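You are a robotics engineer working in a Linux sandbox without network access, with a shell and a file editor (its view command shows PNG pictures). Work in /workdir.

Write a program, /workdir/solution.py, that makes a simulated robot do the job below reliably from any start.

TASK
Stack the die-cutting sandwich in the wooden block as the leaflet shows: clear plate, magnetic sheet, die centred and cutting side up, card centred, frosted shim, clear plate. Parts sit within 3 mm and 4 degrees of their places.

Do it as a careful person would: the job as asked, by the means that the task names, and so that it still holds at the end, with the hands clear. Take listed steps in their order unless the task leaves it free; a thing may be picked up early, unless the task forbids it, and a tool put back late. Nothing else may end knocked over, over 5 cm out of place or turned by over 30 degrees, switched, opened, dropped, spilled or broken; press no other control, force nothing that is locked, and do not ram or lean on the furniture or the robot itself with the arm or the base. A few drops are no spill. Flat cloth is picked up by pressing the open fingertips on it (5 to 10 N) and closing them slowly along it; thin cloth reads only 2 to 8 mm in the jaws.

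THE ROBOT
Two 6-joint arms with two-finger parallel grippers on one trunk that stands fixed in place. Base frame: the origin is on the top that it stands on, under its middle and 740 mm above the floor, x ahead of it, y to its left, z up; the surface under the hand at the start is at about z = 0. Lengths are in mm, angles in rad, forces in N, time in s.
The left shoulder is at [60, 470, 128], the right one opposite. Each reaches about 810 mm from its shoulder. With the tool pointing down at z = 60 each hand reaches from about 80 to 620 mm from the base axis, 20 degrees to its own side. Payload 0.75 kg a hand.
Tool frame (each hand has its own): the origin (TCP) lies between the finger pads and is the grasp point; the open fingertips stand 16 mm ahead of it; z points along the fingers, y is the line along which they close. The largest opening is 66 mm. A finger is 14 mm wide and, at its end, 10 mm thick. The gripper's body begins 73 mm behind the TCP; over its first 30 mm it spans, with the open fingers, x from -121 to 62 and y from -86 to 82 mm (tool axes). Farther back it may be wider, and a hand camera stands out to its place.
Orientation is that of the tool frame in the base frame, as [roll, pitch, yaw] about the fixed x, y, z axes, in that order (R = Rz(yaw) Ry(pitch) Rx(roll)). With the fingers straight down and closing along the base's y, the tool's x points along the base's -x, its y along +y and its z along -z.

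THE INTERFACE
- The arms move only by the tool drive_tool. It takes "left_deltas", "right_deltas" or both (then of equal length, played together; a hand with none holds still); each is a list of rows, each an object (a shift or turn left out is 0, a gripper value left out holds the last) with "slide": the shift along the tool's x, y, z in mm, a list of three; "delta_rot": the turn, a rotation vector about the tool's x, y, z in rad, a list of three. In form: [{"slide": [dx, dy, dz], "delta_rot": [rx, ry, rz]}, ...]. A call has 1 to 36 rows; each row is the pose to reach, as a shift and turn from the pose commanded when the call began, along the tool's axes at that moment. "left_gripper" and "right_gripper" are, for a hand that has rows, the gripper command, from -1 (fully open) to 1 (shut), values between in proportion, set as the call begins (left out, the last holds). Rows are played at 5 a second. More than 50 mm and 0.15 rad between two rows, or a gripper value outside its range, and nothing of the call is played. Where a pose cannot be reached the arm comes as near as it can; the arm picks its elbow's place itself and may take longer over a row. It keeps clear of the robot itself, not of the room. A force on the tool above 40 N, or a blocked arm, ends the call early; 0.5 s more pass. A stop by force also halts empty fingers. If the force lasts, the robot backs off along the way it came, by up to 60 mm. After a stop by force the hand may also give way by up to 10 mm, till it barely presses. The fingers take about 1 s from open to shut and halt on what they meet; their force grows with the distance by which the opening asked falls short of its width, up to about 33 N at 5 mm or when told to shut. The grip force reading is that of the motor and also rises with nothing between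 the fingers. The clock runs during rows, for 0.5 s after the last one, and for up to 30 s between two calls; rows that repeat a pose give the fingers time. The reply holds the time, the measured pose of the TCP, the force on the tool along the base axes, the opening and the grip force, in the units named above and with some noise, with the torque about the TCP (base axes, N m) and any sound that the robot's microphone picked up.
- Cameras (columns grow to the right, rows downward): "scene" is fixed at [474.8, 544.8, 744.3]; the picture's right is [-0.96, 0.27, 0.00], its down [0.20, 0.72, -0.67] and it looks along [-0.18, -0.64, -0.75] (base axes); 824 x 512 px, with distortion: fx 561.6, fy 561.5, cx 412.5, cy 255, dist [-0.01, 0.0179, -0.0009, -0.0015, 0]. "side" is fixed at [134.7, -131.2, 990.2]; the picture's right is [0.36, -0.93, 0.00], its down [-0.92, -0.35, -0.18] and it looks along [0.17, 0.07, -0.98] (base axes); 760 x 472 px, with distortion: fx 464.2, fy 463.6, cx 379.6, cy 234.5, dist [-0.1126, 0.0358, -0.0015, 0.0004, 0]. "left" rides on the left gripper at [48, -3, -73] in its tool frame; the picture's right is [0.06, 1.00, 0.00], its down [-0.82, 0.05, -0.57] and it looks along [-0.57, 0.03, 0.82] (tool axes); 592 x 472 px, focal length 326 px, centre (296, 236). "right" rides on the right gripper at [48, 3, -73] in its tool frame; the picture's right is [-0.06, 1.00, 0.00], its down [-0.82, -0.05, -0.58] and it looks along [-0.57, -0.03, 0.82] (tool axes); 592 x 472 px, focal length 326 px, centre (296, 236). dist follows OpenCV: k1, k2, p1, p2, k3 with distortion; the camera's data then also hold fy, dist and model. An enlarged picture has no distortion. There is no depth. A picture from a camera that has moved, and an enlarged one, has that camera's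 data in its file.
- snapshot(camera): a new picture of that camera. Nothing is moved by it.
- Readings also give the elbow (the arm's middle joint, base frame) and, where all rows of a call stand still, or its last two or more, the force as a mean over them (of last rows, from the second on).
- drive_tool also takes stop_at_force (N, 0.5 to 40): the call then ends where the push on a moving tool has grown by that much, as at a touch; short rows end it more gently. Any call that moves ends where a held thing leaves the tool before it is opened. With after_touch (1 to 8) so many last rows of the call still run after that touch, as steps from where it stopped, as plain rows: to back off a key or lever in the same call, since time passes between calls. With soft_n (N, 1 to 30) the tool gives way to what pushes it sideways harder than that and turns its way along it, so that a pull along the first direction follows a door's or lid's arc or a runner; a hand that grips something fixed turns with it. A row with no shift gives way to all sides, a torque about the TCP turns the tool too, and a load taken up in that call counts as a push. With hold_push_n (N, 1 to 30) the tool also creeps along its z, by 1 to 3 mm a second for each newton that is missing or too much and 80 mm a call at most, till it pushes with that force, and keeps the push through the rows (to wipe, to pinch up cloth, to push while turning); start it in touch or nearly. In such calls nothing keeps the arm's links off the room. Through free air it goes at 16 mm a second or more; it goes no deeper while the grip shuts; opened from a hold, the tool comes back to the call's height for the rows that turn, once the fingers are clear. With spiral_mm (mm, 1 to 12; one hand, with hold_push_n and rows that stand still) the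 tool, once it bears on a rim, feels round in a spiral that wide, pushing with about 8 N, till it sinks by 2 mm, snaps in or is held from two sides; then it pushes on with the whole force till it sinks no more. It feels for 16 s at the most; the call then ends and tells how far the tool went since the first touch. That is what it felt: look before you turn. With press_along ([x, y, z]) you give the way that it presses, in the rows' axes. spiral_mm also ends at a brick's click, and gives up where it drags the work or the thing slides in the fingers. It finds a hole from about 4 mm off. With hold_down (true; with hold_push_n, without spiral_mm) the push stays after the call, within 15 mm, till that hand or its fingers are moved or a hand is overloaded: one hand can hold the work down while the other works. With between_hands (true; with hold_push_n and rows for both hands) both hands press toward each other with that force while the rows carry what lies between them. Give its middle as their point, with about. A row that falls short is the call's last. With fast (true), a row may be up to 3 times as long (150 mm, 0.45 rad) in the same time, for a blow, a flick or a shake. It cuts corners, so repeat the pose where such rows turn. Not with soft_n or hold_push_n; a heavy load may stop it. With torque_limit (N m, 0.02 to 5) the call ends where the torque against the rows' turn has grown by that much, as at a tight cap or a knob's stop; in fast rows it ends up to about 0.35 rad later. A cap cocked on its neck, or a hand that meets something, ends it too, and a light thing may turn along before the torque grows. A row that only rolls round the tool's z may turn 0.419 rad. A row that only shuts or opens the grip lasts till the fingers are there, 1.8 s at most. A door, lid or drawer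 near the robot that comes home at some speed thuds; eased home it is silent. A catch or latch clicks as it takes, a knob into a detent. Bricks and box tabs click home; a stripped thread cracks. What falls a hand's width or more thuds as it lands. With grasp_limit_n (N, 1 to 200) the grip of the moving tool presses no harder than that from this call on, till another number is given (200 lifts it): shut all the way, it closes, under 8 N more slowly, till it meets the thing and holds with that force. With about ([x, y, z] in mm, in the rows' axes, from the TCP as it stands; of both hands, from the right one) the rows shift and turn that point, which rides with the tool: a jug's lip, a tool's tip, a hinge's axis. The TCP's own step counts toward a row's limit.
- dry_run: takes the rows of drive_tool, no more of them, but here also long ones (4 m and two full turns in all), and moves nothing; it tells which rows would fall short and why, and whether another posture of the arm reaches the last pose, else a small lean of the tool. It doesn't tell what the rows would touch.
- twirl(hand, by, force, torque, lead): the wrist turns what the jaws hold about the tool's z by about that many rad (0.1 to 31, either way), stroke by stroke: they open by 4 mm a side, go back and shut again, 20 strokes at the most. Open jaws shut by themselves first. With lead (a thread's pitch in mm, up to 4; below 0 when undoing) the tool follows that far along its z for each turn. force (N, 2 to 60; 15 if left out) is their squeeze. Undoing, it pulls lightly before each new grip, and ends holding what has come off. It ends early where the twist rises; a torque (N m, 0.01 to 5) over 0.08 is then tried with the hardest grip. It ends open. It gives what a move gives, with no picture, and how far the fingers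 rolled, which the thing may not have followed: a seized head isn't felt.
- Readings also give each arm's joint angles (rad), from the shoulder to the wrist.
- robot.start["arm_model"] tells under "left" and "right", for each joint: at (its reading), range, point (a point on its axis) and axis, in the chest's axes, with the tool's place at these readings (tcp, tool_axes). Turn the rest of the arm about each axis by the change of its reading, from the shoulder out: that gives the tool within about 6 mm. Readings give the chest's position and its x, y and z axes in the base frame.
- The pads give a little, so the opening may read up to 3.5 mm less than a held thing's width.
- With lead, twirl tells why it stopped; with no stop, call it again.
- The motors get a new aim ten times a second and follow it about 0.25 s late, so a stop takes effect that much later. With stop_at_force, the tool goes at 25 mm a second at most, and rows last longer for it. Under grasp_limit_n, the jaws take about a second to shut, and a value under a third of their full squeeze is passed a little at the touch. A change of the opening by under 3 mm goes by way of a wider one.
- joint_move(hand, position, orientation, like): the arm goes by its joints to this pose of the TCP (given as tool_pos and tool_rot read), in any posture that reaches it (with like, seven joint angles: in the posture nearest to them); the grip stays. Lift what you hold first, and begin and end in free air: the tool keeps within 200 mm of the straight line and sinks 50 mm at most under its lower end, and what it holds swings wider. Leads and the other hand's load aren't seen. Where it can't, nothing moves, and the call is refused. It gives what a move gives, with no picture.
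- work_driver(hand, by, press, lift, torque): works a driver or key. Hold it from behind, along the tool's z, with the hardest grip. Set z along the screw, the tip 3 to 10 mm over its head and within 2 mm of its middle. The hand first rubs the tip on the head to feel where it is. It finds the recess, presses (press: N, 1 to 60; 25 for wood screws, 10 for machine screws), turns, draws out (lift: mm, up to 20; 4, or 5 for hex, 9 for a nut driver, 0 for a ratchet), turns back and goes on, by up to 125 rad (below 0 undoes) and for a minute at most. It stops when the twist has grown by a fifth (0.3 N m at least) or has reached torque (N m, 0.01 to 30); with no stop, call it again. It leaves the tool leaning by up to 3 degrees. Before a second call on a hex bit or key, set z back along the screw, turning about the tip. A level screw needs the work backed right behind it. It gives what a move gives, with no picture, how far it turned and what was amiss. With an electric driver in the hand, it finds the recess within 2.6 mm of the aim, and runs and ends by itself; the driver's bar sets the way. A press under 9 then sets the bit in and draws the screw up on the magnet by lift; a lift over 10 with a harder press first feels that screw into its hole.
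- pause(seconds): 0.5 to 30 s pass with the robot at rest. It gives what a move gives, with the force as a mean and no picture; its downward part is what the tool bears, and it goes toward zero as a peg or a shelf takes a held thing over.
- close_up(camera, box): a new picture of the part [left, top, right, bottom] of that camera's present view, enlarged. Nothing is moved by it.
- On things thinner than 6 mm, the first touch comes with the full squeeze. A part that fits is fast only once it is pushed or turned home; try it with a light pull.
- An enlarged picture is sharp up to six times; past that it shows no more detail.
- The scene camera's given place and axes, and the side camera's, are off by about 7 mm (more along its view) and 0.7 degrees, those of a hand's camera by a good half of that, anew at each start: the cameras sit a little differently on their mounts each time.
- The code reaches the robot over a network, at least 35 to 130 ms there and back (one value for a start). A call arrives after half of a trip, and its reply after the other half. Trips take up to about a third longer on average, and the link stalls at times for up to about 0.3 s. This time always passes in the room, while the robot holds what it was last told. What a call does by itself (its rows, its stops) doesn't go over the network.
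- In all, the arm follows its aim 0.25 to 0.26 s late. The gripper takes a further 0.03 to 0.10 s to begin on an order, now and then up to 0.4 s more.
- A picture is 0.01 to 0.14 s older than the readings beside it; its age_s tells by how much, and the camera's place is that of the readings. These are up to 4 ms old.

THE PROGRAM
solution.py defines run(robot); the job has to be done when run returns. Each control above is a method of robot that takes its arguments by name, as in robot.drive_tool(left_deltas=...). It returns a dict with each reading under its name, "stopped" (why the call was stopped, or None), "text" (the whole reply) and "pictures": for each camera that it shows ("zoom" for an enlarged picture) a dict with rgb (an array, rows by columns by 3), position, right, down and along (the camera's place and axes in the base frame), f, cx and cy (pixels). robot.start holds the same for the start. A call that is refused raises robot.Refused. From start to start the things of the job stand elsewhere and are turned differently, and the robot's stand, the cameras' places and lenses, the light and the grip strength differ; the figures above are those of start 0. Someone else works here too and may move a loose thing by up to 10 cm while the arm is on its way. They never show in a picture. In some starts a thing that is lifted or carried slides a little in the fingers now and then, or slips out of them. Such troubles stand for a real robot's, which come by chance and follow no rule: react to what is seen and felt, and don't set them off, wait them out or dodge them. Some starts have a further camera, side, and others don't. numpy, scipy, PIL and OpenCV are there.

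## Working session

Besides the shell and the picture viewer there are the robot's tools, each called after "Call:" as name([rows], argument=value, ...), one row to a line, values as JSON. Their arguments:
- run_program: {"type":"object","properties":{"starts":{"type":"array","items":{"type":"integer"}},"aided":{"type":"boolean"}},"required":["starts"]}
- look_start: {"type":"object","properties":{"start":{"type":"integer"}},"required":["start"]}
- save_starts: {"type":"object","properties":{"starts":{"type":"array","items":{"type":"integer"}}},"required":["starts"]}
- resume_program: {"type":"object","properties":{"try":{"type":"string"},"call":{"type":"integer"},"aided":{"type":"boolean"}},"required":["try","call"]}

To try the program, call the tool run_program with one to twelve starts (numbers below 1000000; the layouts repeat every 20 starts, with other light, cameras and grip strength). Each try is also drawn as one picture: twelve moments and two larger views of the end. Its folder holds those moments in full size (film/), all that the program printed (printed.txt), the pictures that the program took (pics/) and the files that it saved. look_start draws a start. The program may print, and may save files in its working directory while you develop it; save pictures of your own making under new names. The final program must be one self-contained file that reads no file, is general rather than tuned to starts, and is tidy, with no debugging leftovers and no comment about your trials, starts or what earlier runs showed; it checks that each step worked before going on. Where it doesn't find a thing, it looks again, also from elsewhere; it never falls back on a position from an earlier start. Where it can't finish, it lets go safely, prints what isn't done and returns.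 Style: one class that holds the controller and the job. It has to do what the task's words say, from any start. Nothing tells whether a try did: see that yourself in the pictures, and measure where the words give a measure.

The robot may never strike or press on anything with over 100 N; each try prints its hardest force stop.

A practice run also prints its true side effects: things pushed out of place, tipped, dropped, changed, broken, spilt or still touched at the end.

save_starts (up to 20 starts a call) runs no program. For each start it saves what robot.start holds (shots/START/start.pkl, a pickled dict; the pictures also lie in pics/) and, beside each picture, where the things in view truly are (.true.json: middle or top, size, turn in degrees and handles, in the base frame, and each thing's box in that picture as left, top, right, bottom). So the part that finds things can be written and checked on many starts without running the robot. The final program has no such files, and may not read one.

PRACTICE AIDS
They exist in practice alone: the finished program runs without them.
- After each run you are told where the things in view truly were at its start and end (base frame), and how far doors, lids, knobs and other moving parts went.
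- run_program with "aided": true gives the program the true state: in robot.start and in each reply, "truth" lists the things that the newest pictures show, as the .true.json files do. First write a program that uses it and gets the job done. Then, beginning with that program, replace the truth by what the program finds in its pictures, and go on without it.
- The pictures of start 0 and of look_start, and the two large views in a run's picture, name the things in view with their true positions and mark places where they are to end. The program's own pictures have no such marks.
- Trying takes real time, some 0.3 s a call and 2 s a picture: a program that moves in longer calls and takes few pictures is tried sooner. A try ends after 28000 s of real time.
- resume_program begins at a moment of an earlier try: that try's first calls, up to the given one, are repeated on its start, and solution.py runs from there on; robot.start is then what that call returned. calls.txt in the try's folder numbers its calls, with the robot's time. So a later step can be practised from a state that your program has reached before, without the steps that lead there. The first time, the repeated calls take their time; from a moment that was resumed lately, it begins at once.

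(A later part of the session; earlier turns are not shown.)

```bash
cd /workdir; cat arms.py
```

```text
    # The arms

    def read(self, hand):
        R = Rotation.from_euler("xyz", self.state[hand + "_tool_rot"]).as_matrix()
        return frame(R, self.state[hand + "_tool_pos"]) @ shift(*TIP_IN_TOOL)

    def tip(self, hand):
        return nudged(self.base @ self.read(hand), self.error[hand])

    def to_base(self, hand, goal):
        return inverse(self.base) @ nudged(goal, -self.error[hand])

    def gap(self, hand):
        return self.state[hand + "_finger_gap"]

    def shoulder(self, hand):
        return self.chest + self.model[hand]["point"][1]

    def stretch(self, hand, goal):
        """Distance from the shoulder to the wrist with the tip at the goal."""
        return np.linalg.norm(carry(inverse(self.base) @ goal, (0, 0, -WRIST_TO_TIP)) - self.shoulder(hand))

    def outward(self, hand, pose):
        return unit((pose[:3, 3] - carry(self.base, self.shoulder(hand))) * (1, 1, 0))

    def facing(self, hand, pose, grip=frame(DOWN)):
        """The same pose of a symmetric thing, so turned that a hand with this grip on it faces away from the shoulder."""
        return pose if self.outward(hand, pose) @ (pose @ grip)[:3, 0] < 0 else pose @ HALF_TURN

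    def jacobian(self, hand):
        model, angles = self.model[hand], self.state[hand + "_joint angles"]
        T, tip, columns = frame(p=self.chest), self.read(hand)[:3, 3], []
        for i in JOINTS:
            axis, point = unit(np.array(model["axis"][i])), np.array(model["point"][i])
            now = T[:3, :3] @ axis
            columns.append(np.r_[np.cross(now, tip - carry(T, point)), now])
            R = turn(axis * (angles[i] - model["at"][i]))
            T = T @ frame(R, point - R @ point)
        return np.array(columns).T

    def lag(self, hand):
        """How far each joint's command is ahead of the joint."""
        return np.linalg.solve(self.jacobian(hand), twist(self.read(hand), self.aim[hand]))

    def friction(self, hand):
        """The middle and half width of the band of lags in which each joint sticks."""
        out = np.linalg.norm((self.read(hand)[:3, 3] - self.shoulder(hand))[:2])
        middle, band = np.array([(0, -0.048 * out, -5, 0, -3, 0), (5.5, 4 + 0.024 * out, 9.5, 4, 3, 5.5)]) / 1000
        return middle + self.bias[hand], band

    def rest_aim(self, hand):
        """The command under which the arm would rest where it is."""
        return nudged(self.read(hand), self.jacobian(hand) @ self.friction(hand)[0])

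    def drive(self, hand, aims, **options):
        """Play poses of the tip frame (base frame) as rows."""
        way = twist(self.aim[hand], aims[0])
        count = int(max(np.linalg.norm(way[:3]) / 25, np.linalg.norm(way[3:]) / 0.1)) + 1
        aims = [nudged(self.aim[hand], way * k / count) for k in range(1, count)] + aims
        tool = shift(*TIP_IN_TOOL)
        steps = [tool @ inverse(self.aim[hand]) @ aim @ inverse(tool) for aim in aims]
        rows = [{"slide": T[:3, 3].tolist(), "delta_rot": Rotation.from_matrix(T[:3, :3]).as_rotvec().tolist()} for T in steps]
        self.state = self.robot.drive_tool(**{hand + "_deltas": rows}, **options)
        self.aim[hand] = aims[-1]
        self.parked.discard(hand)
        if self.state["stopped"]:
            self.aim[hand] = self.read(hand)
            self.bias[hand] -= self.friction(hand)[0]  # a stopped arm is held where it is, sag included
            raise RuntimeError(f"the {hand} arm was stopped: {self.state['stopped']}")

    def travel(self, hand, goal, stride=40.0, **options):
        """Go straight to the goal through free air, to within about a centimetre."""
        start, goal = self.aim[hand], self.to_base(hand, goal)
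        bearings = [np.arctan2(*(T[:3, 3] - self.shoulder(hand))[1::-1]) for T in (start, goal)]
        wrists = [wrap(yaw_of(T) - np.pi - bearing) for T, bearing in zip((start, goal), bearings)]
        swing = wrap(bearings[1] - bearings[0]) + wrists[1] - wrists[0]
        out = np.linalg.norm((goal[:3, 3] - self.shoulder(hand))[:2])
        sag = out * (5e-5 * out - self.bias[hand][1])
        way = twist(start, frame(turn([0, 0, -swing]) @ goal[:3, :3], goal[:3, 3] + (0, 0, sag)))
        count = int(min(35, 2 + 1.5 * max(np.linalg.norm(way[:3]) / stride, (abs(swing) + np.linalg.norm(way[3:])) / 0.14)))
        eased = [t * t * (3 - 2 * t) for t in np.arange(1, count + 1) / count]
        self.drive(hand, [nudged(nudged(start, way * t), np.r_[0, 0, 0, 0, 0, swing * t]) for t in eased], **options)

    def align(self, hand, goal, within=1.0, tries=6):
        """Settle over a place with every joint's friction taken up the way that a descent from there will move it."""
        J, (middle, band) = self.jacobian(hand), self.friction(hand)
        sense = np.sign(np.linalg.solve(J, np.r_[0, 0, -1, 0, 0, 0] + 2e-5 * J @ (1, 0, 0, 1, 0, 1)))
        sense[:3] = 1
        lag = middle + sense * band
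        for k in range(tries):
            J = self.jacobian(hand)
            aim = nudged(self.to_base(hand, goal), J @ lag)
            self.drive(hand, [nudged(aim, -J @ (sense * band * back)) for back in (2.8, 2.8, 2.8, 1.4, 0.7, 0.3, 0, 0)])
            off = twist(self.tip(hand), goal)
            if off[2] < -22:
                raise RuntimeError(f"something is in the {hand} hand's way")
            lag = lag + (0.7 if k else 1.0) * np.linalg.solve(J, off)
            self.note("align", k, off[:3], np.degrees(off[3:]), self.lag(hand) * 1000)
            if np.max(np.abs(off) / (1.2, 1.2, 3, 0.007, 0.007, 0.005)) < within * (1 + 0.15 * k):
                break
        self.bias[hand] += 0.5 * np.clip(lag - middle - sense * band, -0.01, 0.01)
        self.swing_middle[hand] = self.lag(hand)[0] - band[0]

    def glide(self, hand, goal, stop=0.0):
        """Descend toward the goal in steps that turn no loaded joint back, till it is stop below or the hand is held up."""
        owed, stuck = 0.0, 0
        for _ in range(24):
            J, here, band = self.jacobian(hand), self.read(hand)[:3, 3], self.friction(hand)[1]
            off = self.to_base(hand, goal)[:3, 3] - here
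            left = -off[2] - stop
            self.note("glide", off, np.degrees(twist(self.tip(hand), goal)[3:]), self.lag(hand) * 1000)
            if left < 0.4:
                return
            drop = min(left, np.clip(0.5 * left, 1.3, 5.0))
            out, arm = unit((here - self.shoulder(hand)) * (1, 1, 0)), np.linalg.norm(J[:3, 0])
            sinking, reaching = (np.linalg.solve(J, np.r_[way, 0, 0, 0]) for way in ((0, 0, -drop), out))
            least = max(-0.8 * sinking[1] / reaching[1], -0.08 * sinking[2] / reaching[2], 0) if reaching[1] < 0 \
                else max(0.8 * sinking[1] / reaching[1], 0.05 * drop)
            radial = np.clip(0.7 * off @ out, -least, -0.8 * sinking[2] / reaching[2])
            swing = off @ J[:3, 0] / arm ** 2
            lead = np.sign(swing) * band[0] * (0.8 + 0.15 * stuck) + 0.7 * swing if abs(swing * arm) > 0.35 else 0.0
            step = np.r_[(0, 0, -drop) + radial * out, 0, 0, 0] + J[:, 0] * (self.swing_middle[hand] + lead - self.lag(hand)[0])
            self.drive(hand, [nudged(self.aim[hand], step * t) for t in (0.5, 1)])
            went = self.read(hand)[:3, 3] - here
            stuck = min(stuck + 1, 4) if lead and abs(went @ J[:3, 0]) < 0.15 * arm else 0
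            owed = max(0.0, owed + drop + went[2])
            if owed > (4.5 if left < 2 else 9):
                return

    def settle(self, hand):
        """End a descent by easing the shoulder, which would otherwise creep on."""
        self.drive(hand, [nudged(self.aim[hand], -0.5 * self.jacobian(hand)[:, 1] * self.friction(hand)[1][1])])
        self.note("settle", self.tip(hand)[:3, 3])

    def rise(self, hand, height, **options):
        """Go straight up after a descent, with the joints' friction turned round first."""
        J, (_, band) = self.jacobian(hand), self.friction(hand)
        lifting = np.linalg.solve(J, np.r_[0, 0, 1, 0, 0, 0])
        slack = J @ (band * (0, -1.2, -1.1, 0, 1.3 * np.sign(lifting[4]), 0))
        here = self.tip(hand)
        way = twist(self.read(hand), self.to_base(hand, self.in_reach(hand, shift(z=height) @ here)))
        count = int(5 + height / 12)
        shares = np.arange(1, count + 1) / count
        self.drive(hand, [nudged(self.aim[hand], slack * min(1, count * t / 2) + way * t * t) for t in shares], **options)
        self.note("rise", self.tip(hand)[:3, 3], self.gap(hand))

    def jaws(self, hand, gap, **options):
        return {hand + "_gripper": float(np.clip(1 - 2 * gap / FULL_GAP, -1, 1)), **options}

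    def set_jaws(self, hand, gap, rows=5, **options):
        self.drive(hand, [self.aim[hand]] * rows, **self.jaws(hand, gap, **options))
        self.note("jaws", self.tip(hand)[:3, 3])

    def park(self, hand):
        if hand not in self.parked:
            goal = self.base @ frame(DOWN, self.shoulder(hand) * (1, 1.04, 0) + (150, 0, 250))
            here = self.tip(hand)
            if here[2, 3] < 110:
                self.travel(hand, self.in_reach(hand, shift(z=120 - here[2, 3]) @ here))
            self.travel(hand, goal)
            self.parked.add(hand)

    def in_reach(self, hand, goal):
        return shift(*self.outward(hand, goal) * 1.1 * min(0.0, 580 - self.stretch(hand, goal))) @ goal

    def use(self, hand):
        for other in set(HANDS) - {hand}:
            self.park(other)
        self.hand = hand

    # The cameras

    def look(self, hand, detail=None):
        """A picture by the hand's camera, and an enlarged one round a point. The mat's grid tells where the hand truly is."""
        pic = self.robot.snapshot(camera=hand)["pictures"][hand]
        pics = [pic]
        guess = self.tip(hand) @ self.mount[hand]
        if detail is not None:
            size = np.array(pic["rgb"].shape[1::-1])
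            corner = np.clip(pixels(pic, carry(inverse(guess), detail)) - size / 6, 0, size * 2 / 3)
            pics.append(self.robot.close_up(camera=hand, box=np.r_[corner, corner + size / 3].astype(int).tolist())["pictures"]["zoom"])
        camera = camera_on_grid(pic, guess)
        if camera is not None:
            self.error[hand] = twist(self.base @ self.read(hand), camera @ inverse(self.mount[hand]))
        for each in pics:
            each.update(pose=self.tip(hand) @ self.mount[hand] @ inverse(camera_frame(pic)) @ camera_frame(each), whole=pic["rgb"],
                        sure=camera is not None, gap=self.gap(hand), mount=self.mount[hand])
        return pics

    def calibrate(self, hand):
        """Find how the camera sits on the hand from where it sees the fingers."""
        pic = self.first[hand]
        for gap in (56, 46, FULL_GAP, None):
            self.mount[hand] = camera_on_hand(pic, self.nominal[hand], self.gap(hand))
            if self.mount[hand] is not None:
                return
            if gap is None:
                raise RuntimeError(f"the {hand} camera doesn't show the fingers clearly")
            self.set_jaws(hand, gap)
            pic = self.robot.snapshot(camera=hand)["pictures"][hand]

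    def find_mat(self):
        """Take the mat's middle and axes, as the scene camera shows them, for the frame that the job is done in."""
        height, width = self.first["scene"]["rgb"].shape[:2]
        for hand in (None, *HANDS):
            if hand:
                self.park(hand)
            pic = self.robot.close_up(camera="scene", box=[0, 0, width, height])["pictures"]["zoom"]
            mat = mat_pose({**pic, "pose": self.base @ camera_frame(pic)}, carry(self.base, (300, 0, 0)))
            if mat is not None:
                self.base = inverse(mat) @ self.base
                return
        raise LookupError("the mat isn't in sight")

    def overview(self, hand):
        """A picture from over the hand's end of the mat. The mat's outline tells which squares of the grid are seen."""
        self.use(hand)
        side = 1 if hand == "left" else -1
        for height in (190, 170, 130, 100):
            vantage = self.in_reach(hand, level(0, 290 * side, height, -side * np.pi / 2) @ frame(DOWN))
            self.travel(hand, vantage, **self.jaws(hand, FULL_GAP))
            pic = self.look(hand)[0]
            if pic["sure"]:
                repeat = grid_repeat(pic)
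                step = self.error[hand][:2] + repeat[:2]
                self.note("anchor", hand, self.error[hand][:2], repeat)
                for other in self.anchored:
                    self.error[other][:2] -= step
                self.base, self.error[hand][:2], pic["pose"] = shift(*step) @ self.base, 0, shift(*repeat) @ pic["pose"]
                self.anchored.add(hand)
                if np.linalg.norm(twist(self.tip(hand), vantage)[:2]) < 45:
                    return pic
        raise LookupError(f"the {hand} camera doesn't show the mat's grid")
```

```bash
cd /workdir; wc -c tail.py; head -c 29000 tail.py
```

```text
32492 tail.py
    def sightings(self, pics, kind, z):
        """The places in some overviews where a thing of this kind may lie, the likeliest first."""
        found = []
        for _, pose in sorted((option for pic in pics for option in search(pic, kind, np.zeros(2), 340, z)), key=lambda option: -option[0]):
            if (np.abs(pose[:2, 3]) < MAT_HALF[:2] + 50).all() and not any(near(pose, other, 50) for other in found):
                found.append(pose)
        return found

    def survey(self):
        """Find everything roughly."""
        for hand in HANDS:
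            self.calibrate(hand)
        self.find_mat()
        pics = [self.overview(hand) for hand in HANDS]
        for kind in SIZE:
            found = self.sightings(pics, kind, 0 if kind == "block" else RISER)
            if len(found) < 1 + (kind == "plate"):
                raise LookupError(f"the {kind} isn't in sight")
            if kind == "plate":
                self.poses["lower plate"], self.poses["upper plate"] = sorted(found[:2], key=lambda pose: pose[1, 3])
            else:
                self.poses[kind] = found[0] @ level(0, 0, 0, np.pi / 2 * (kind == "die"))
        self.homes = {name: self.poses[name] for name in STACK}
        self.unsure = ["block"]
        self.use(self.plan(STACK[0], self.seat(STACK[0]))[1] or self.hand)
        self.note("survey", *[(name[:5], pose[:2, 3].round().astype(int).tolist(), round(np.degrees(yaw_of(pose)))) for name, pose in self.poses.items()])

    # Where things are

    def solids(self, but, opaque=False):
        """What things can lie on and the hand can meet, or what hides things."""
        solids = [box for name, pose in self.poses.items() if name not in (but, self.held) and not (opaque and "plate" in name)
                  for box in boxes(kind_of(name), pose, -0.3 * opaque)]
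        if opaque:
            return solids + self.load(self.tip(self.hand)) * (but != self.held)
        return solids + [(shift(z=-MAT_HALF[2]), MAT_HALF)] + [box for name, home in self.homes.items() for box in risers(name, home)]

    def load(self, tip):
        """What of the held part hides things: of a clear plate, only its rim."""
        if self.held is None or "plate" not in self.held:
            return boxes(self.held, tip @ self.hold, 1.0) if self.held else []
        return [(tip @ self.hold @ shift(x, y, 1.5), np.array([0.6 if x else 76, 0.6 if y else 28, 1.8]))
                for x, y in ((76, 0), (-76, 0), (0, 28), (0, -28))]

    def seat(self, name):
        return self.poses["block"] @ shift(z=SEAT[name])

    def on_block(self, pose):
        return (np.abs(offset(pose, self.poses["block"])[:2]) < (70, 35)).all() and pose[2, 3] > 20

    def seated(self, name):
        """Whether the part lies in its place. Die and card can still slide, so until they are covered they are held to
        a closer limit, which widens each time that they have been set."""
        off = offset(self.poses[name], self.seat(name))
        loose = name in ("die", "card") and not self.on_block(self.poses["shim"])
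        limit = min(1.9 + 0.3 * self.placings[name], 2.7) if loose else 2.7
        return np.hypot(*off[:2]) < limit and abs(off[2]) < 2.5 and np.hypot(*off[3:5]) < 0.05 and abs(off[5]) < 0.058

    def block_is_at(self, pose):
        """Note the block's pose; what lies on it goes along."""
        old = self.poses["block"]
        pose = pose if pose[:3, 0] @ old[:3, 0] > 0 else pose @ HALF_TURN
        self.poses.update({name: pose @ inverse(old) @ self.poses[name] for name in STACK if self.on_block(self.poses[name])}, block=pose)

    def viewpoint(self, name, pose, earlier):
        """A place for the hand, away from those of earlier pictures, from which its camera has the most of a thing in sight."""
        hand, kind = self.hand, kind_of(name)
        points, screens = carry(pose, outline(kind, (0, 0, 1000))[0]), boxes("block", self.poses["block"], -1) * (name != "block")
        if name != "block" and near(pose, self.seat(name), 15):
            pose, kind, screens = self.poses["block"], "block", []
        radial, lengthwise = np.arctan2(*self.outward(hand, pose)[1::-1]), yaw_of(self.facing(hand, pose))
        height = 100 if kind == "block" else 75 if near(pose, self.homes[name], 15) else 105
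        options = []
        for yaw, aside in itertools.product((lengthwise, radial, radial - 0.8, radial + 0.8), (0, -45, 45, -85, 85)):
            tip = self.in_reach(hand, level(*pose[:2, 3], 0, yaw) @ frame(DOWN, (35 - SIZE[kind][0] / 2, aside, height)))
            view = {**self.first[hand], "pose": tip @ self.mount[hand], "mount": self.mount[hand],
                    "gap": self.gap(hand) if self.held else FULL_GAP}
            seen = in_sight(view, points, screens + self.load(tip)).mean()
            again = sum(ramp(np.linalg.norm(twist(view["pose"], camera)[:2]), 90, 30) for camera in earlier)
            options.append((abs(aside) / 600 + 0.1 * abs(wrap(yaw - (radial if kind == "die" else lengthwise))) + again - seen, tip))
        return min(options, key=lambda option: option[0])[1]

    def view(self, name, place, earlier=()):
        """Pictures of a place from close by. Those of the block are also used to check where it is."""
        if not self.held:
            self.use(min(HANDS, key=lambda hand: max(self.stretch(hand, place @ frame(DOWN)), 620) + (hand != self.hand)))
        closing = name == STACK[-1] and self.on_block(place)
        for _ in range(3):
            self.travel(self.hand, self.viewpoint(name, place, earlier), **({} if self.held else self.jaws(self.hand, FULL_GAP)))
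            pics = self.look(self.hand, carry(self.facing(self.hand, self.seat(name)), (75, 0, 2)) if closing else None)
            if pics[0]["sure"]:
                break
            earlier = [*earlier, pics[0]["pose"]]
        if name != "block" and near(place, self.poses["block"], 110):
            pose, share = self.fitted(pics[:1], "block", self.poses["block"], (4, 4, 0, 0, 0, 0.03))
            if share < 0.55 and self.on_block(place):
                pose, share = self.recognise(pics[:1], "block", self.poses["block"])
            if share > 0.55:
                self.block_is_at(pose)
        return pics

    def mistaken(self, name, pose):
        """Whether a pose found for a part is that of another with the same outline. In the stack, colour tells all but the plates."""
        stacked, size = self.on_block(pose), SIZE[kind_of(name)][:2]
        twins = [other for other in STACK if other != name and SIZE[kind_of(other)][:2] == size and ("plate" in name or not stacked)]
        limits = (5, 5, 5, 0.1, 0.1, 0.2) if stacked else (90, 12, 10, 0.2, 0.2, 0.2)
        return any((np.abs(offset(pose, self.poses[other])) < limits).all() for other in twins)

    def fitted(self, pics, name, guess, reach):
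        pose, share = fit(pics, kind_of(name), guess, reach, self.solids(name, opaque=True))
        if "plate" in name and not np.any([in_sight(pic, carry(pose, ((-76, 0, 3), (76, 0, 3)))) for pic in pics], axis=0).all():
            share -= 0.15
        return pose, 0.0 if self.mistaken(name, pose) else share

    def lying_near(self, pics, name, guess):
        """The pose of a thing near the guess, if possible one in which it rests on what is under it, and how well its edges are met."""
        kind, solids = kind_of(name), [(middle, half) for middle, half in self.solids(name) if middle[2, 3] - half[2] < guess[2, 3] + 0.5]
        pose, share = self.fitted(pics, name, guess, (28 if kind == "block" else 12, 12, 0, 0, 0, 0.12))
        rest = resting(kind, pose, solids)
        if not near(rest, pose, np.inf, 0.5, 0.01):
            rest, met = self.fitted(pics, name, rest, (8, 8, 0, 0, 0, 0.05))
            if met > share - 0.1:
                pose, share = rest, met
        if kind == "block" and share < 0.8:
            free, met = self.fitted(pics, name, pose, (3, 3, 3, 0.03, 0.03, 0.02))
            if met > share + 0.06:
                return free, met - 0.06
        return pose, share

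    def recognise(self, pics, name, place, radius=120):
        """The best pose for a thing in these pictures within radius of a place, however it lies, and how well it is met."""
        kind, solids = kind_of(name), self.solids(name)
        if kind == "block":
            guesses = [guess for _, guess in search(pics[-1], kind, place[:3, 3], radius + 30, 0, self.load(self.tip(self.hand)))]
            return max((self.lying_near(pics, name, guess) for guess in (place, *guesses)), key=lambda option: option[1])
        options = [(place, 0.0)]
        screens = self.solids(name, opaque=True)
        for _, guess in hunt_die(pics[0], place[:3, 3], radius, screens) if kind == "die" else \
                hunt(pics, kind, place[:3, 3], radius, solids, screens, lambda pose: not self.mistaken(name, pose)):
            free, met = self.fitted(pics, name, guess, (3, 3, 3, 0.1, 0.04, 0.04))
            options.append((free, met - 0.1))
            rests = (level(*free[:2, 3], 0, yaw_of(free)), resting(kind, free, solids))
            options += [self.fitted(pics, name, rest, (3, 3, 0, 0, 0, 0.03)) for rest in rests if near(rest, free, 1, 4, 0.3 if kind == "die" else 0.1)]
        self.note("options", *[(np.r_[p[:3, 3], np.degrees(np.arccos(min(1, p[2, 2])))].round().astype(int).tolist(), round(float(s), 2)) for p, s in options[1:]])
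        return max(options, key=lambda option: option[1] + 0.1 * near(option[0], place, 8, 4))

    def places(self, name):
        """Where else to look for a thing, the likeliest place first."""
        last = self.poses[name]
        origin = self.taken_from.get(name, last)
        yield nudged(last, np.r_[twist(last, origin)[:2] / 2, 0, 0, 0, 0])
        yield origin
        if not self.held:
            yield from self.sightings([self.overview(hand) for hand in HANDS], kind_of(name), 0)[:3]
        yield self.poses["block"]
        for y, x in itertools.product((-200, -70, 70, 200), (-70, 70)):
            yield level(x, y, 0, np.pi / 2)

    def seek(self, name, pic):
        """The pose of a thing that isn't lying as expected: the first that holds good from two sides, or else the best."""
        best, taken = (None, 0.42), [pic["pose"]]
        for place in itertools.chain([self.poses[name]], self.places(name)):
            pics = self.view(name, place, taken)[:1] if pic is None else [pic]
            (pose, share), pic = self.recognise(pics, name, place), None
            for _ in range(2):
                self.note("seek", name, len(pics), pose[:3, 3], np.degrees(offset(pose, level(0, 0, 0, 0))[3:]), share)
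                if share > 0.25 and (len(pics) == 1 or share < 0.7):
                    pics = self.view(name, pose, [each["pose"] for each in pics])[:1] + pics
                    pose, share = self.recognise(pics[:2], name, pose, 40)
            taken += [each["pose"] for each in pics]
            best = max(best, (pose, share), key=lambda option: option[1])
            if share > 0.55:
                break
        if best[0] is None:
            raise LookupError(f"the {name} isn't to be found")
        return best[0]

    def locate(self, name):
        """Find a thing with the hand's camera and note its pose."""
        seating = name != "block" and near(self.poses[name], self.seat(name), 15)
        pics = self.view(name, self.seat(name) if seating else self.poses[name])
        place = self.seat(name) if seating else self.poses[name]
        if seating and name == STACK[-1]:
            pose, share = place, float(rim_shows(pics[-1], place))
        else:
            pose, share = self.lying_near(pics[:1], name, place)
        self.note("recognise", name, pose[:3, 3], np.degrees(offset(pose, level(0, 0, 0, 0))[3:]), share)
        as_expected = name == "block" or near(pose, place if seating else self.homes[name], 15, 1.5, 0.04)
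        if share < (0.6 if name in ("block", "die") else 0.7) or not as_expected:
            pose = self.seek(name, pics[0])
        if name == "block":
            return self.block_is_at(pose)
        if name == "die":
            turned = yaw_of(pose) - yaw_of(self.poses[name])
            pose = pose @ level(0, 0, 0, wrap(turned, np.pi / 3) - turned)
        self.poses[name] = pose
        self.doubted.discard(name)
        if name not in self.taken_from and near(pose, self.homes[name], 15, 1):
            self.homes[name] = pose
        if name in STACK[-2:] and self.seated(name):
            card, share = fit(pics[:1], "card", self.poses["card"], (12, 6, 0, 0, 0, 0.12), veiled=True)
            self.note("veiled card", offset(card, self.seat("card"))[[0, 1, 5]] * (1, 1, 57.3), share)
            if share > 0.6:
                self.poses["card"] = card
                self.doubted.discard("card")
        if self.on_block(pose):
            self.note("OFFSET", name, offset(pose, self.seat(name)) * (1, 1, 1, 57.3, 57.3, 57.3), self.seated(name))

    # Taking and setting down

    def clearance(self, name, tip, opening, margin=4.0, width=None):
        """How far the hand could sink from this pose, keeping a margin to what stands higher than the fingertips."""
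        points, solids = carry(tip, hand_points(SIZE[kind_of(name)][1] if width is None else width, opening)), self.solids(name)
        points = points[points[:, 2] < max(tip[2, 3] + 20, 70)]
        under, beside = heights(solids, points, 1.5), heights(solids, points, margin)
        return (points[:, 2] - np.where(beside > tip[2, 3] + 5, beside, under)).min()

    def hover(self, name, tip, gap):
        """Come to rest over a pose of the tip, higher than whatever stands near it."""
        hand, height = self.hand, max(12, 7 - self.clearance(name, tip, 12, margin=14, width=max(gap - 12, 0)))
        self.travel(hand, self.in_reach(hand, shift(z=max(height + 14, 58 - tip[2, 3])) @ tip), **self.jaws(hand, gap))
        self.look(hand)
        self.align(hand, shift(z=height) @ tip, within=1.5)

    def plan(self, name, target):
        """The cost, hand, grip, spare opening and depth with which the part is best taken to be set down at the target."""
        kind, options = kind_of(name), []
        spins = np.radians(np.arange(15, 180, 30) if kind == "die" else (0,))
        alongs = np.arange(-0.8, 0.81, 0.1) * SIZE[kind][0] / 2 if kind != "die" else (0,)
        for hand, along, lean, spin in itertools.product(HANDS, alongs, np.radians(np.arange(-20, 41, 5)), spins):
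            grip = grip_on(along, lean, spin)
            pose = self.facing(hand, self.poses[name], grip)
            roll = np.arctan2((pose @ grip)[2, 1], -(pose @ grip)[2, 2])
            grip = grip @ frame(turn([roll, 0, 0])) @ shift(z=SIZE[kind][1] / 2 * abs(np.sin(roll)))
            tips = [pose @ grip, self.facing(hand, target, grip) @ grip]
            stretches = np.array([self.stretch(hand, shift(z=20) @ tip) for tip in tips])
            cost = (np.maximum(stretches - (545, 520), 0) ** 2).sum() / 400 + 3 * np.maximum(stretches - 585, 0).sum()
            cost += sum(17 * np.arccos(min(1, -tip[2, 2])) ** 2 + 0.26 * (1 + self.outward(hand, tip) @ tip[:3, 0]) ** 2 for tip in tips)
            cost += (along / 15) ** 2 + 0.7 * (hand != self.hand) + 4 * (kind == "die" and abs(np.cos(spin)) > 0.3)
            options += [(cost + 8 * (opening < 12), hand, grip, opening, tips) for opening in (12, 7) if abs(roll) < 0.38]
        best = (np.inf, None, None, None, 0.0)
        for cost, hand, grip, opening, (taking, setting) in sorted(options, key=lambda option: option[0]):
            if cost >= best[0]:
                break
            room = self.clearance(name, taking, opening, opening / 3)
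            if room > -0.6 and self.clearance(name, shift(z=2.5 + grip[2, 3].clip(None, 0) * -2) @ setting, 7) > 0:
                depth = np.clip(room - 1, 0, GRIP_DEPTH[name])
                askew = min((grip[0, 3] / 10) ** 2 + (grip[0, 2] / 0.04) ** 2 + (grip[1, 2] / 0.04) ** 2, 20) * (room < 1.3)
                best = min(best, (cost + askew + 1.5 * max(5 - depth, 0), hand, grip, opening, depth), key=lambda option: option[0])
        if best[1]:
            self.note("plan", name, best[0], best[1], best[2][:3, 3], np.degrees(np.arcsin(best[2][:2, 2])), np.degrees(yaw_of(best[2])), best[3], best[4])
        return best

    def pick(self, name, grip, opening):
        """Take the part by its long edges, as deep as there is room for, and note its pose in the tip frame."""
        hand, kind = self.hand, kind_of(name)
        pose = self.facing(hand, self.poses[name], grip)
        self.hover(name, pose @ grip, SIZE[kind][1] + opening)
        pose, share = fit(self.look(hand), kind, pose, (4, 4, 0, 0, 0, 0.02), self.solids(name, opaque=True))
        self.note("hover", name, pose[:3, 3], share)
        if share < 0.25:
            raise RuntimeError(f"the {name} is no longer where it was")
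        room = max(self.clearance(name, pose @ grip, opening, 1.5), 0)
        press = -0.3 * SIZE[kind][2] if self.on_block(pose) else 1.0  # a press on the stack would tip it
        sink = min(room - 1, GRIP_DEPTH[name]) if room > 1.3 else room + press
        self.unsure, self.just_seen, self.taken_from[name], self.poses[name] = [name], set(), pose, pose
        if self.on_block(pose):
            self.doubt_stack(pose)
        self.glide(hand, shift(z=-sink) @ pose @ grip)
        self.settle(hand)
        self.held, self.hold = name, inverse(self.tip(hand)) @ pose
        self.set_jaws(hand, 0, rows=8, grasp_limit_n=SQUEEZE)
        self.hold = inverse(self.tip(hand)) @ pose
        self.hold[1, 3] = 0
        self.note("shut", name, self.gap(hand), twist(grip, inverse(self.hold))[:3], room)
        if not self.holding():
            raise RuntimeError(f"the fingers missed the {name}")

    def way_out(self, name):
        """The shortest slide that leaves the part lying flat on the mat with room for the fingers, or else the longest."""
        kind, pose, solids = kind_of(name), self.poses[name], self.solids(name)
        length, width, _ = SIZE[kind]
        beside = np.array([np.mgrid[-14:15:4, -1:1:21j, 0:1].reshape(3, -1).T * (1, width / 2 + 24, 1) + (along * length, 0, 0)
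                           for along in ((0,) if kind == "die" else (-0.2, 0, 0.2))])
        options = []
        for angle in yaw_of(self.poses["block"]) + np.radians(np.arange(0, 360, 15)):
            step, last = np.array([np.cos(angle), np.sin(angle), 0]), max(resting(kind, pose, solids)[2, 3], pose[2, 3])
            for slide in range(12, 120, 6):
                there = resting(kind, shift(*step * slide) @ pose, solids)
                if there[2, 3] > last + 0.5 or (np.abs(there[:2, 3]) > np.maximum(MAT_HALF[:2] - 30, np.abs(pose[:2, 3]) + 50)).any():
                    break
                last = there[2, 3]
                free = last < 0.1 and (heights(solids, carry(there, beside)) < last + 0.1).all(1).any()
                room = min(np.hypot(*np.maximum(np.abs(carry(inverse(self.poses["block"]), point)[:2]) - (95, 42), 0)) for point in carry(there, beside[:, 0]))
                far = min(self.stretch(hand, there @ frame(DOWN)) for hand in HANDS)
                options.append(((slide if free else 300 + slide / 2 + 5 * last - 4 * min(room, 30)) + 3 * max(0, far - 530), step * slide))
        if not options:
            raise RuntimeError(f"the {name} is caught where it lies")
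        return min(options, key=lambda option: option[0])[1]

    def pressing_pose(self, name, way):
        """The hand and the pose of its shut fingertips on the part, low on one that leans, from which it is free to slide."""
        pose, (length, width, height) = self.poses[name], SIZE[kind_of(name)]
        spots = carry(pose, np.mgrid[-0.4:0.4:5j, -0.38:0.38:5j, 1:2].reshape(3, -1).T * (length, width, height))
        options = []
        for hand, spot, lean, spin in itertools.product(HANDS, spots, np.radians((0, 10, 20, 30)), (-0.8, 0, 0.8)):
            tip = level(*spot, np.arctan2(*self.outward(hand, pose)[1::-1])) @ grip_on(0, lean, spin)
            far = max(self.stretch(hand, shift(*part * way) @ tip) for part in (0, 1))
            aside = np.linalg.norm(np.cross(spot - pose[:3, 3], unit(way))) + 0.3 * np.linalg.norm(spot - pose[:3, 3])
            options.append((max(0, far - 550) + 30 * lean + 3 * (hand != self.hand) + abs(spin) + 2 * spot[2] + 0.3 * aside, hand, tip))
        for _, hand, tip in sorted(options, key=lambda option: option[0]):
            sliding = (shift(*part * (way + (0, 0, height - tip[2, 3]))) @ tip for part in (0, 0.5, 1))
            if all(self.clearance(name, there, 0, 6, width=0) > -1 for there in sliding):
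                return hand, tip
        raise RuntimeError(f"the {name} is out of the fingers' reach")

    def drag(self, name):
        """Slide a part that can't be gripped into the open, with the shut fingertips pressed on it."""
        way = self.way_out(name)
        hand, tip = self.pressing_pose(name, way)
        self.note("DRAG", name, hand, way, tip[:3, 3])
        self.use(hand)
        self.hover(name, tip, 0)
        self.unsure, self.just_seen = [name], set()
        self.doubt_stack(self.poses[name])
        self.glide(hand, shift(z=0.5) @ tip)
        self.drive(hand, [self.aim[hand]] * 5, hold_push_n=4)
        step = self.base[:3, :3].T @ (1.15 * way + 7 * unit(way))
        shares = np.linspace(0, 1, min(int(np.linalg.norm(step) / 2.5), 35) + 1)
        self.drive(hand, [shift(*step * share) @ self.aim[hand] for share in shares], hold_push_n=4)
        self.poses[name] = resting(kind_of(name), shift(*way) @ self.poses[name], self.solids(name))
        self.drive(hand, [shift(z=up) @ self.aim[hand] for up in (10, 20, 35, 50, 60)])
        J, (middle, band) = self.jacobian(hand), self.friction(hand)
        risen = nudged(self.read(hand), J @ (middle + band * np.sign(np.linalg.solve(J, np.r_[0, 0, 1, 0, 0, 0]))))
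        self.aim[hand] = self.aim[hand] @ shift(z=(inverse(self.aim[hand]) @ risen)[2, 3])  # pushing has moved the command

    def gripping(self):
        return self.gap(self.hand) > 5 and self.state[self.hand + "_gripper_force"] > 1.5

    def holding(self):
        width = SIZE[kind_of(self.held)][1] * abs(self.hold[1, 1] if self.held != "die" else 1)
        return abs(self.gap(self.hand) + 0.8 - width) < 3 and self.gripping()

    def see_held(self, pics):
        """Find how the part sits in the fingers now."""
        kind, tip = kind_of(self.held), self.tip(self.hand)
        if not self.holding():
            raise RuntimeError(f"the {self.held} slipped out")
        believed = tip @ self.hold
        if kind == "die":
            pose, share = fit(pics[:1], kind, believed, (7, 7, 7, 0, 0, 0.1))
        else:
            pose, share = fit(pics, kind, believed, (2, 0.5, 0.7, 0, 0.02, 0.01))
        if share < 0.7 and kind != "die":
            slid = fit(pics[:1], kind, believed, (10, 1, 8, 0.05, 0.15, 0.03))[0]
            slid, met = fit(pics, kind, slid, (1.5, 0.5, 0.7, 0, 0.02, 0.01))
            self.note("slid?", twist(np.eye(4), inverse(believed) @ slid) * (1, 1, 1, 57.3, 57.3, 57.3), met, share)
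            if met > share + 0.25:
                pose, share = slid, met
        self.note("held", twist(np.eye(4), inverse(believed) @ pose) * (1, 1, 1, 57.3, 57.3, 57.3), share, self.gap(self.hand))
        if share > 0.45:
            self.hold = inverse(tip) @ pose

    def over(self, target, height=None):
        """The pose of the tip that holds its part over the target: at the given height, or else where it is let go."""
        tip = target @ inverse(self.hold)
        if height is not None:
            return shift(z=height - target[2, 3]) @ tip
        return shift(z=(0.8 if self.held == "die" else RELEASE_GAP) + max(0, -self.clearance(self.held, tip, 7))) @ tip

    def carry_over(self, target):
        """Lift the part over the block's height and take it to above the target."""
        hand = self.hand
        points = carry(self.tip(hand) @ self.hold, outline(kind_of(self.held), (0, 0, -1000))[0])
        if points[:, 2].min() < CARRY_HEIGHT - 6:
            self.rise(hand, CARRY_HEIGHT - points[:, 2].min())
        self.travel(hand, self.in_reach(hand, self.over(target, CARRY_HEIGHT)), stride=25)
        self.see_held(self.look(hand))

    def sight_in(self, reach):
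        """See how the part sits in the fingers and where the block is; tell how well that was met. With the die
        in hand little of the block shows, and the magnetic sheet in it is the guide."""
        block, guide = self.poses["block"], "magnet" if self.held == "die" else "block"
        pics = self.look(self.hand, carry(block, (75, 0, 40)) if SIZE[kind_of(self.held)][0] > 100 else None)
        self.see_held(pics)
        pose, share = fit(pics, guide, self.poses[guide], (reach, reach, 0, 0, 0, reach / 150), self.solids(guide, opaque=True), either_side=True)
        self.note("guide", guide, twist(self.poses[guide], pose), share)
        if share > 0.55:
            self.block_is_at(pose @ inverse(self.poses[guide]) @ block)
        return share

    def let_go(self, pose):
        """Ease the squeeze, which would otherwise flick the part aside, open and rise."""
        self.set_jaws(self.hand, 0, grasp_limit_n=1)
        self.set_jaws(self.hand, SIZE[kind_of(self.held)][1] + 7)
        self.poses[self.held], self.held = pose, None
        self.rise(self.hand, 20, grasp_limit_n=SQUEEZE)

    def lay_aside(self):
        """Put the held part back on its risers."""
        hand, name = self.hand, self.held
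        target = self.facing(hand, resting(kind_of(name), self.homes[name], self.solids(name)), inverse(self.hold))
        self.carry_over(target)
        self.align(hand, shift(z=14) @ self.over(target), within=2)
        self.glide(hand, self.over(target))
        self.settle(hand)
        self.let_go(target)

    def find_block_again(self):
        """Look for the block from higher up, past the held part, and tell whether it was found."""
        self.rise(self.hand, 20)
        pics = self.view("block", self.poses["block"])
        pose, share = self.recognise(pics, "block", self.poses["block"])
        self.note("block again", twist(self.poses["block"], pose), share)
        if share > 0.55:
            self.block_is_at(pose)
        return share > 0.55

    def place(self):
        """Lower the held part into its seat, and go round again where it doesn't arrive there well."""
        hand, name, confirmed = self.hand, self.held, False
        for attempt in range(6):
            block = self.poses["block"] = self.facing(hand, self.poses["block"], inverse(self.hold))
            if self.stretch(hand, self.over(self.seat(name), 53)) > 592:
                break
            hop = name in ("die", "card") and near(self.tip(hand) @ self.hold, self.seat(name), 10, 12)
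            self.rise(hand, 16) if hop else self.carry_over(self.seat(name))
            self.align(hand, self.over(self.seat(name), 47 if hop else 53))
            if self.sight_in(3) < 0.65 and not confirmed:
                if not self.find_block_again():
                    self.unsure.append("block")
                    break
                confirmed = near(self.poses["block"], block, 3)
                continue
            self.glide(hand, self.over(self.seat(name)), stop=5.0)
            self.sight_in(1.5)
            self.glide(hand, self.over(self.seat(name)))
            self.settle(hand)
            off = twist(self.tip(hand), self.over(self.seat(name)))
            self.note("gate", name, off[:3], np.degrees(off[3:]))
            if np.hypot(*off[:2]) < 1.3 + 0.3 * attempt and off[2] > -2 - 0.5 * attempt:
                self.placings[name] += 1
                return self.let_go(self.seat(name))
        self.lay_aside()

    def doubt_stack(self, place):
        """What is stacked so far has to be checked again if this place of a mishap is close to it."""
        if near(place, self.poses["block"], 170):
            self.doubted |= {name for name in STACK if self.on_block(self.poses[name])}

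    def set_down(self):
        """Lower whatever is in the jaws onto what is under them, and let go of it."""
        hand, tip = self.hand, self.tip(self.hand)
        if self.gripping():
            self.glide(hand, shift(z=-self.clearance(self.held, tip, 7, width=self.gap(hand))) @ tip, stop=2.0)
            self.set_jaws(hand, self.gap(hand) + 7, rows=2)
        self.poses[self.held], self.held = resting(kind_of(self.held), tip @ self.hold, self.solids(self.held)), None

    def recover(self):
        """Get the hand clear after a step has failed, and note what it may have lost or moved."""
        hand = self.hand
        self.doubt_stack(self.tip(hand))
        if self.held and not self.holding():
            self.set_down()
        if self.tip(hand)[2, 3] < 80:
            self.drive(hand, [shift(z=up) @ self.rest_aim(hand) for up in (8, 20, 35, 45)
```

```bash
cd /workdir; tail -c 3900 tail.py; echo ------; cat harness.py; echo -----; cat sm.sh; cat t49.py; cat rep.py
```

```text
(self.held)), None

    def recover(self):
        """Get the hand clear after a step has failed, and note what it may have lost or moved."""
        hand = self.hand
        self.doubt_stack(self.tip(hand))
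        if self.held and not self.holding():
            self.set_down()
        if self.tip(hand)[2, 3] < 80:
            self.drive(hand, [shift(z=up) @ self.rest_aim(hand) for up in (8, 20, 35, 45)])
        self.just_seen, self.shaken = set(), False

    # The job

    def next_part(self):
        """The part to be moved next, and whether it goes to its seat or is in the way there."""
        name = self.undone()[0]
        in_the_way = [later for later in STACK[STACK.index(name) + 1:] if self.on_block(self.poses[later])]
        return (in_the_way[-1], False) if in_the_way else (name, True)

    def route(self, name, to_seat):
        """The hand, grip and opening for a part, and whether it goes straight to its seat or first to its risers,
        where it can be gripped well."""
        pose = self.poses[name]
        if to_seat:
            cost, hand, grip, opening, depth = self.plan(name, self.seat(name))
            firm = cost < 30 and depth > 4 and near(pose, level(*pose[:3, 3], 0), 1, tilt=0.06) and not self.on_block(pose)
            if hand and (firm or near(pose, self.homes[name], 8, 1, 0.03) or
                         near(pose, self.seat(name), 15, 3, 0.1) and STACK[STACK.index(name) - 1] not in self.doubted):
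                return hand, grip, opening, True
        return *self.plan(name, self.homes[name])[1:4], False

    def advance(self):
        """Take the next part to where it has to go, once it and what shows of a doubted stack under it have been looked at."""
        name, to_seat = self.next_part()
        hand, grip, opening, straight = self.route(name, to_seat)
        below = STACK[:STACK.index(name)]
        showing = set(below[-1:] * (not self.on_block(self.poses[name])))
        showing |= {"magnet"} & set(below) if not self.on_block(self.poses["shim"]) else set()
        if to_seat and showing & self.doubted:
            self.unsure = sorted(showing & self.doubted, key=STACK.index)
        elif name not in self.just_seen:
            self.use(hand or self.hand)
            self.unsure = [name]
        elif hand is None:
            self.drag(name)
        else:
            self.use(hand)
            self.pick(name, grip, opening)
            self.place() if straight else self.lay_aside()

    def step(self):
        """Do the next thing that is needed."""
        if not self.homes:
            self.survey()
        elif self.shaken:
            self.recover()
        elif self.held:
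            self.lay_aside()
        elif self.unsure:
            self.locate(self.unsure[-1])
            self.just_seen.add(self.unsure.pop())
        else:
            self.advance()

    def attempt(self, action, *arguments):
        """Do something; a failure is noted and uses up patience, most of all a thing that wasn't found."""
        self.patience -= 1
        try:
            action(*arguments)
        except (LookupError, RuntimeError, ValueError, self.robot.Refused) as trouble:
            print("TROUBLE", trouble)
            self.patience -= 60 if isinstance(trouble, LookupError) else 6
            self.shaken = True

    def undone(self):
        """The parts that aren't known to lie in their places."""
        return [name for name in STACK if not self.homes or name in self.unsure or not self.seated(name)]

    def run(self):
        while self.undone() and self.patience > 0:
            self.attempt(self.step)
        for action in (self.recover, self.lay_aside, self.set_down):
            if self.held:
                self.attempt(action)
        for hand in HANDS:
            self.attempt(self.park, hand)
        print("not done:", self.undone())


def run(robot):
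    Sandwich(robot).run()
------


import pickle, traceback
np.set_printoptions(precision=2, suppress=True, linewidth=220)
LOG, STATES, TRUTH, RESUME, DROPS, LIMIT = [], {}, [], None, {}, 1500


class Spy:
    def __init__(self, robot):
        self.robot, self.start, self.Refused, self.seen, self.n = robot, robot.start, robot.Refused, {}, 0

    def __getattr__(self, name):
        def call(**k):
            if TRUTH and (TRUTH[-1][2] or 0) > LIMIT:
                raise KeyboardInterrupt
            r = getattr(self.robot, name)(**k)
            self.n += 1
            if r.get('stopped') or 'sound' in r['text'].lower() or 'thud' in r['text'].lower():
                print('   !!', self.n, name, r.get('stopped'), [l for l in r['text'].split('\n') if 'sound' in l.lower() or 'thud' in l.lower()])
            things = r.get('truth') or []
            TRUTH.append((self.n, name, r.get('time_s'), things, r.get('left_finger_gap'), r.get('right_finger_gap')))
            for t in things:
                if 'board' in t['name']:
                    self.board = t
            self.things = things or getattr(self, 'things', [])
            blk = [t for t in things if 'block' in t['name']]
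            if blk:
                self.block = blk[0]
            if things and hasattr(self, 'block'):
                a = np.radians(self.block['yaw'])
                for t in things:
                    d = np.array(t['centre']) - self.block['centre']
                    u, v = d[0] * np.cos(a) + d[1] * np.sin(a), -d[0] * np.sin(a) + d[1] * np.cos(a)
                    key = t['name'].split()[-1] + ('2' if 'plate' in t['name'] and t['foot_top_z'][0] > 39 else '')
                    now = (*t['centre'], t['yaw'], t['tilt'])
                    if (key == 'block' or abs(u) < 30 and abs(v) < 30 and t['foot_top_z'][0] < 47) and self.seen.get(key) != now:
                        self.seen[key] = now
                        print('      >>', self.n, name, key, now if key == 'block' else '(%.1f %.1f) z %s yaw %.0f tilt %s' % (u, v, t['foot_top_z'], wrap(t['yaw'] - self.block['yaw'], 180), t['tilt']))
            return r
        return call


class Traced(Sandwich):
    def note(self, *a):
        a = [round(float(x), 2) if isinstance(x, (float, np.floating)) else x for x in a]
        print('%.0f' % self.state['time_s'], *a)

    def attempt(self, action, *a):
        def traced(*a):
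            try:
                action(*a)
            except (ValueError, KeyError, IndexError):
                traceback.print_exc(file=__import__('sys').stdout)
                raise
        super().attempt(traced, *a)

    def keep(self):
        import copy
        STATES[self.robot.n] = copy.deepcopy({k: v for k, v in self.__dict__.items() if k not in ('robot', 'state', 'scene', 'first')})
        STATES[self.robot.n]['state'] = {k: v for k, v in self.state.items() if k not in ('pictures', 'text', 'truth')}

    def drive(self, *a, **k):
        try:
            return super().drive(*a, **k)
        finally:
            self.keep()

    def travel(self, hand, goal, stride=40.0, **k):
        if self.held and stride == 25 and DROPS.get(self.held):
            share = DROPS[self.held].pop(0)
            here = self.tip(hand)
            length = np.linalg.norm(twist(here, goal)[:2])
            share = 1 - share * min(1, (80 if self.held in ('die', 'card') else 160) / length)
            super().travel(hand, nudged(here, twist(here, goal) * share), stride)
            self.set_jaws(hand, SIZE[kind_of(self.held)][1] + 8, rows=2)
            print('TROUBLE injected drop', self.held, share)
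            raise RuntimeError('dropped')
        return super().travel(hand, goal, stride, **k)

    def true(self, name):
        b = getattr(self.robot, 'board', None)
        if not b:
            return []
        W = inverse(level(*b['centre'][:2], 9, wrap(np.radians(b['yaw']), np.pi / 2)))
        key = {'magnet': 'sheet', 'card': 'panel'}.get(name, kind_of(name))
        found = [(carry(W, t['centre']), t) for t in self.robot.things if t['name'].endswith(key)]
        return [(c.round().astype(int).tolist(), round(wrap(t['yaw'] + np.degrees(yaw_of(W)), 180)), t['tilt']) for c, t in sorted(found, key=lambda f: np.linalg.norm(f[0] - self.poses[name][:3, 3]))]

    def locate(self, name):
        n = len(LOG)
        try:
            super().locate(name)
        finally:
            if len(LOG) > n + 1:
                p = self.poses[name]
                self.note('FOUND', name, '#%d-%d' % (n, len(LOG) - 1), carry(p, (0, 0, SIZE[kind_of(name)][2] / 2)).round().astype(int).tolist(), round(wrap(np.degrees(yaw_of(p)), 180)), round(np.degrees(np.arccos(min(1, p[2, 2])))), 'TRUE', *self.true(name)[:1])

    def look(self, hand, *a, **k):
        pics = super().look(hand, *a, **k)
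        LOG.append(dict(pics=[{k: v for k, v in p.items() if k not in ('tones', 'soft')} for p in pics], homes=dict(self.homes), held=self.held, hold=self.hold, things=getattr(self.robot, 'things', None), board=getattr(self.robot, 'board', None), hand=hand, tip=self.tip(hand), poses=dict(self.poses), base=self.base,
                        who=' '.join(f.name for f in traceback.extract_stack()[-3:-1]), t=self.state['time_s']))
        self.note('look #%d' % (len(LOG) - 1), 'c%d' % self.robot.n, LOG[-1]['who'], pics[0]['sure'], self.error[hand][:3], np.degrees(self.error[hand][3:]), 'tip', self.tip(hand)[:3, 3], 'gap', self.gap(hand))
        return pics


def run(robot):
    import io, sys, contextlib
    out = io.StringIO()
    with contextlib.redirect_stdout(out):
        try:
            if RESUME:
                x = Traced.__new__(Traced); x.__dict__.update(pickle.loads(RESUME)); x.robot = Spy(robot)
                if 'left_tool_pos' in robot.start: x.state = robot.start
                x.first = {c: robot.snapshot(camera=c)['pictures'][c] for c in ('left', 'right', 'scene')}
                experiment(x)
            elif 'experiment' in globals():
                x = Traced(Spy(robot))
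                x.survey()
                experiment(x)
            else:
                Traced(Spy(robot)).run()
        except BaseException:
            traceback.print_exc(file=out)
    open('trace.txt', 'w').write(out.getvalue())
    for i in range(0, len(LOG), 20):
        pickle.dump(LOG[i:i + 20], open('log%03d.pkl' % (i // 20), 'wb'))
    pickle.dump(STATES, open('states.pkl', 'wb'))
    pickle.dump((robot.start.get('truth'), TRUTH), open('truth.pkl', 'wb'))
    print('\n'.join(l for l in out.getvalue().split('\n') if l and not l[0].isdigit() and '>>' not in l)[-150:])
-----
#!/bin/bash
for r in "$@"; do echo "== $r $(tail -1 runs/$r/calls.txt | cut -d' ' -f1-3)"; grep -h "TROUBLE\|OFFSET.*False\|FOUND\|DRAG\|not done\|Error" runs/$r/trace.txt | grep -v "TROUBLE dropped" | sed 's/  */ /g; s/\[ /[/g; s/; the commanded pose is now the measured one//; s/TROUBLE the \(left\|right\) arm was stopped: stopped in row/STOP/; s/TROUBLE injected drop/drop/' | cut -c1-110 | uniq | head -${N-40}; done
import pickle,glob,sys,numpy as np,re
for f in sorted(sum((glob.glob(f'runs/{g}*/truth.pkl') for g in sys.argv[1:]),[])):
    run=f.split('/')[1]; t0,T=pickle.load(open(f,'rb'))
    tr=open(f'runs/{run}/trace.txt').read().split('\n')
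    last=lambda k:([re.sub(r'\s+',' ',l.split(k)[1]) for l in tr if k in l] or [''])[-1]
    d=[l for l in tr if '>>' in l and ' die ' in l]; c=[l for l in tr if '>>' in l and ' panel ' in l]
    g=lambda L:re.search(r'\((.*?)\).*yaw (\S+)',L[-1]).group(1,2) if L else None
    print(run,'die',g(d),'seen',last('OFFSET die')[:14],'| card',g(c),'seen',last('OFFSET card')[:14],'veiled',last('veiled card')[:26])
class F:
    def __init__(s,p): s.p=p; s.t=open(p).read()
    def __call__(s,a,b,n=1):
        assert s.t.count(a)==n,(a,s.t.count(a)); s.t=s.t.replace(a,b); open(s.p,'w').write(s.t)
    def between(s,a,b,new):
        i=s.t.index(a); j=s.t.index(b,i); s.t=s.t[:i]+new+s.t[j:]; open(s.p,'w').write(s.t)
```

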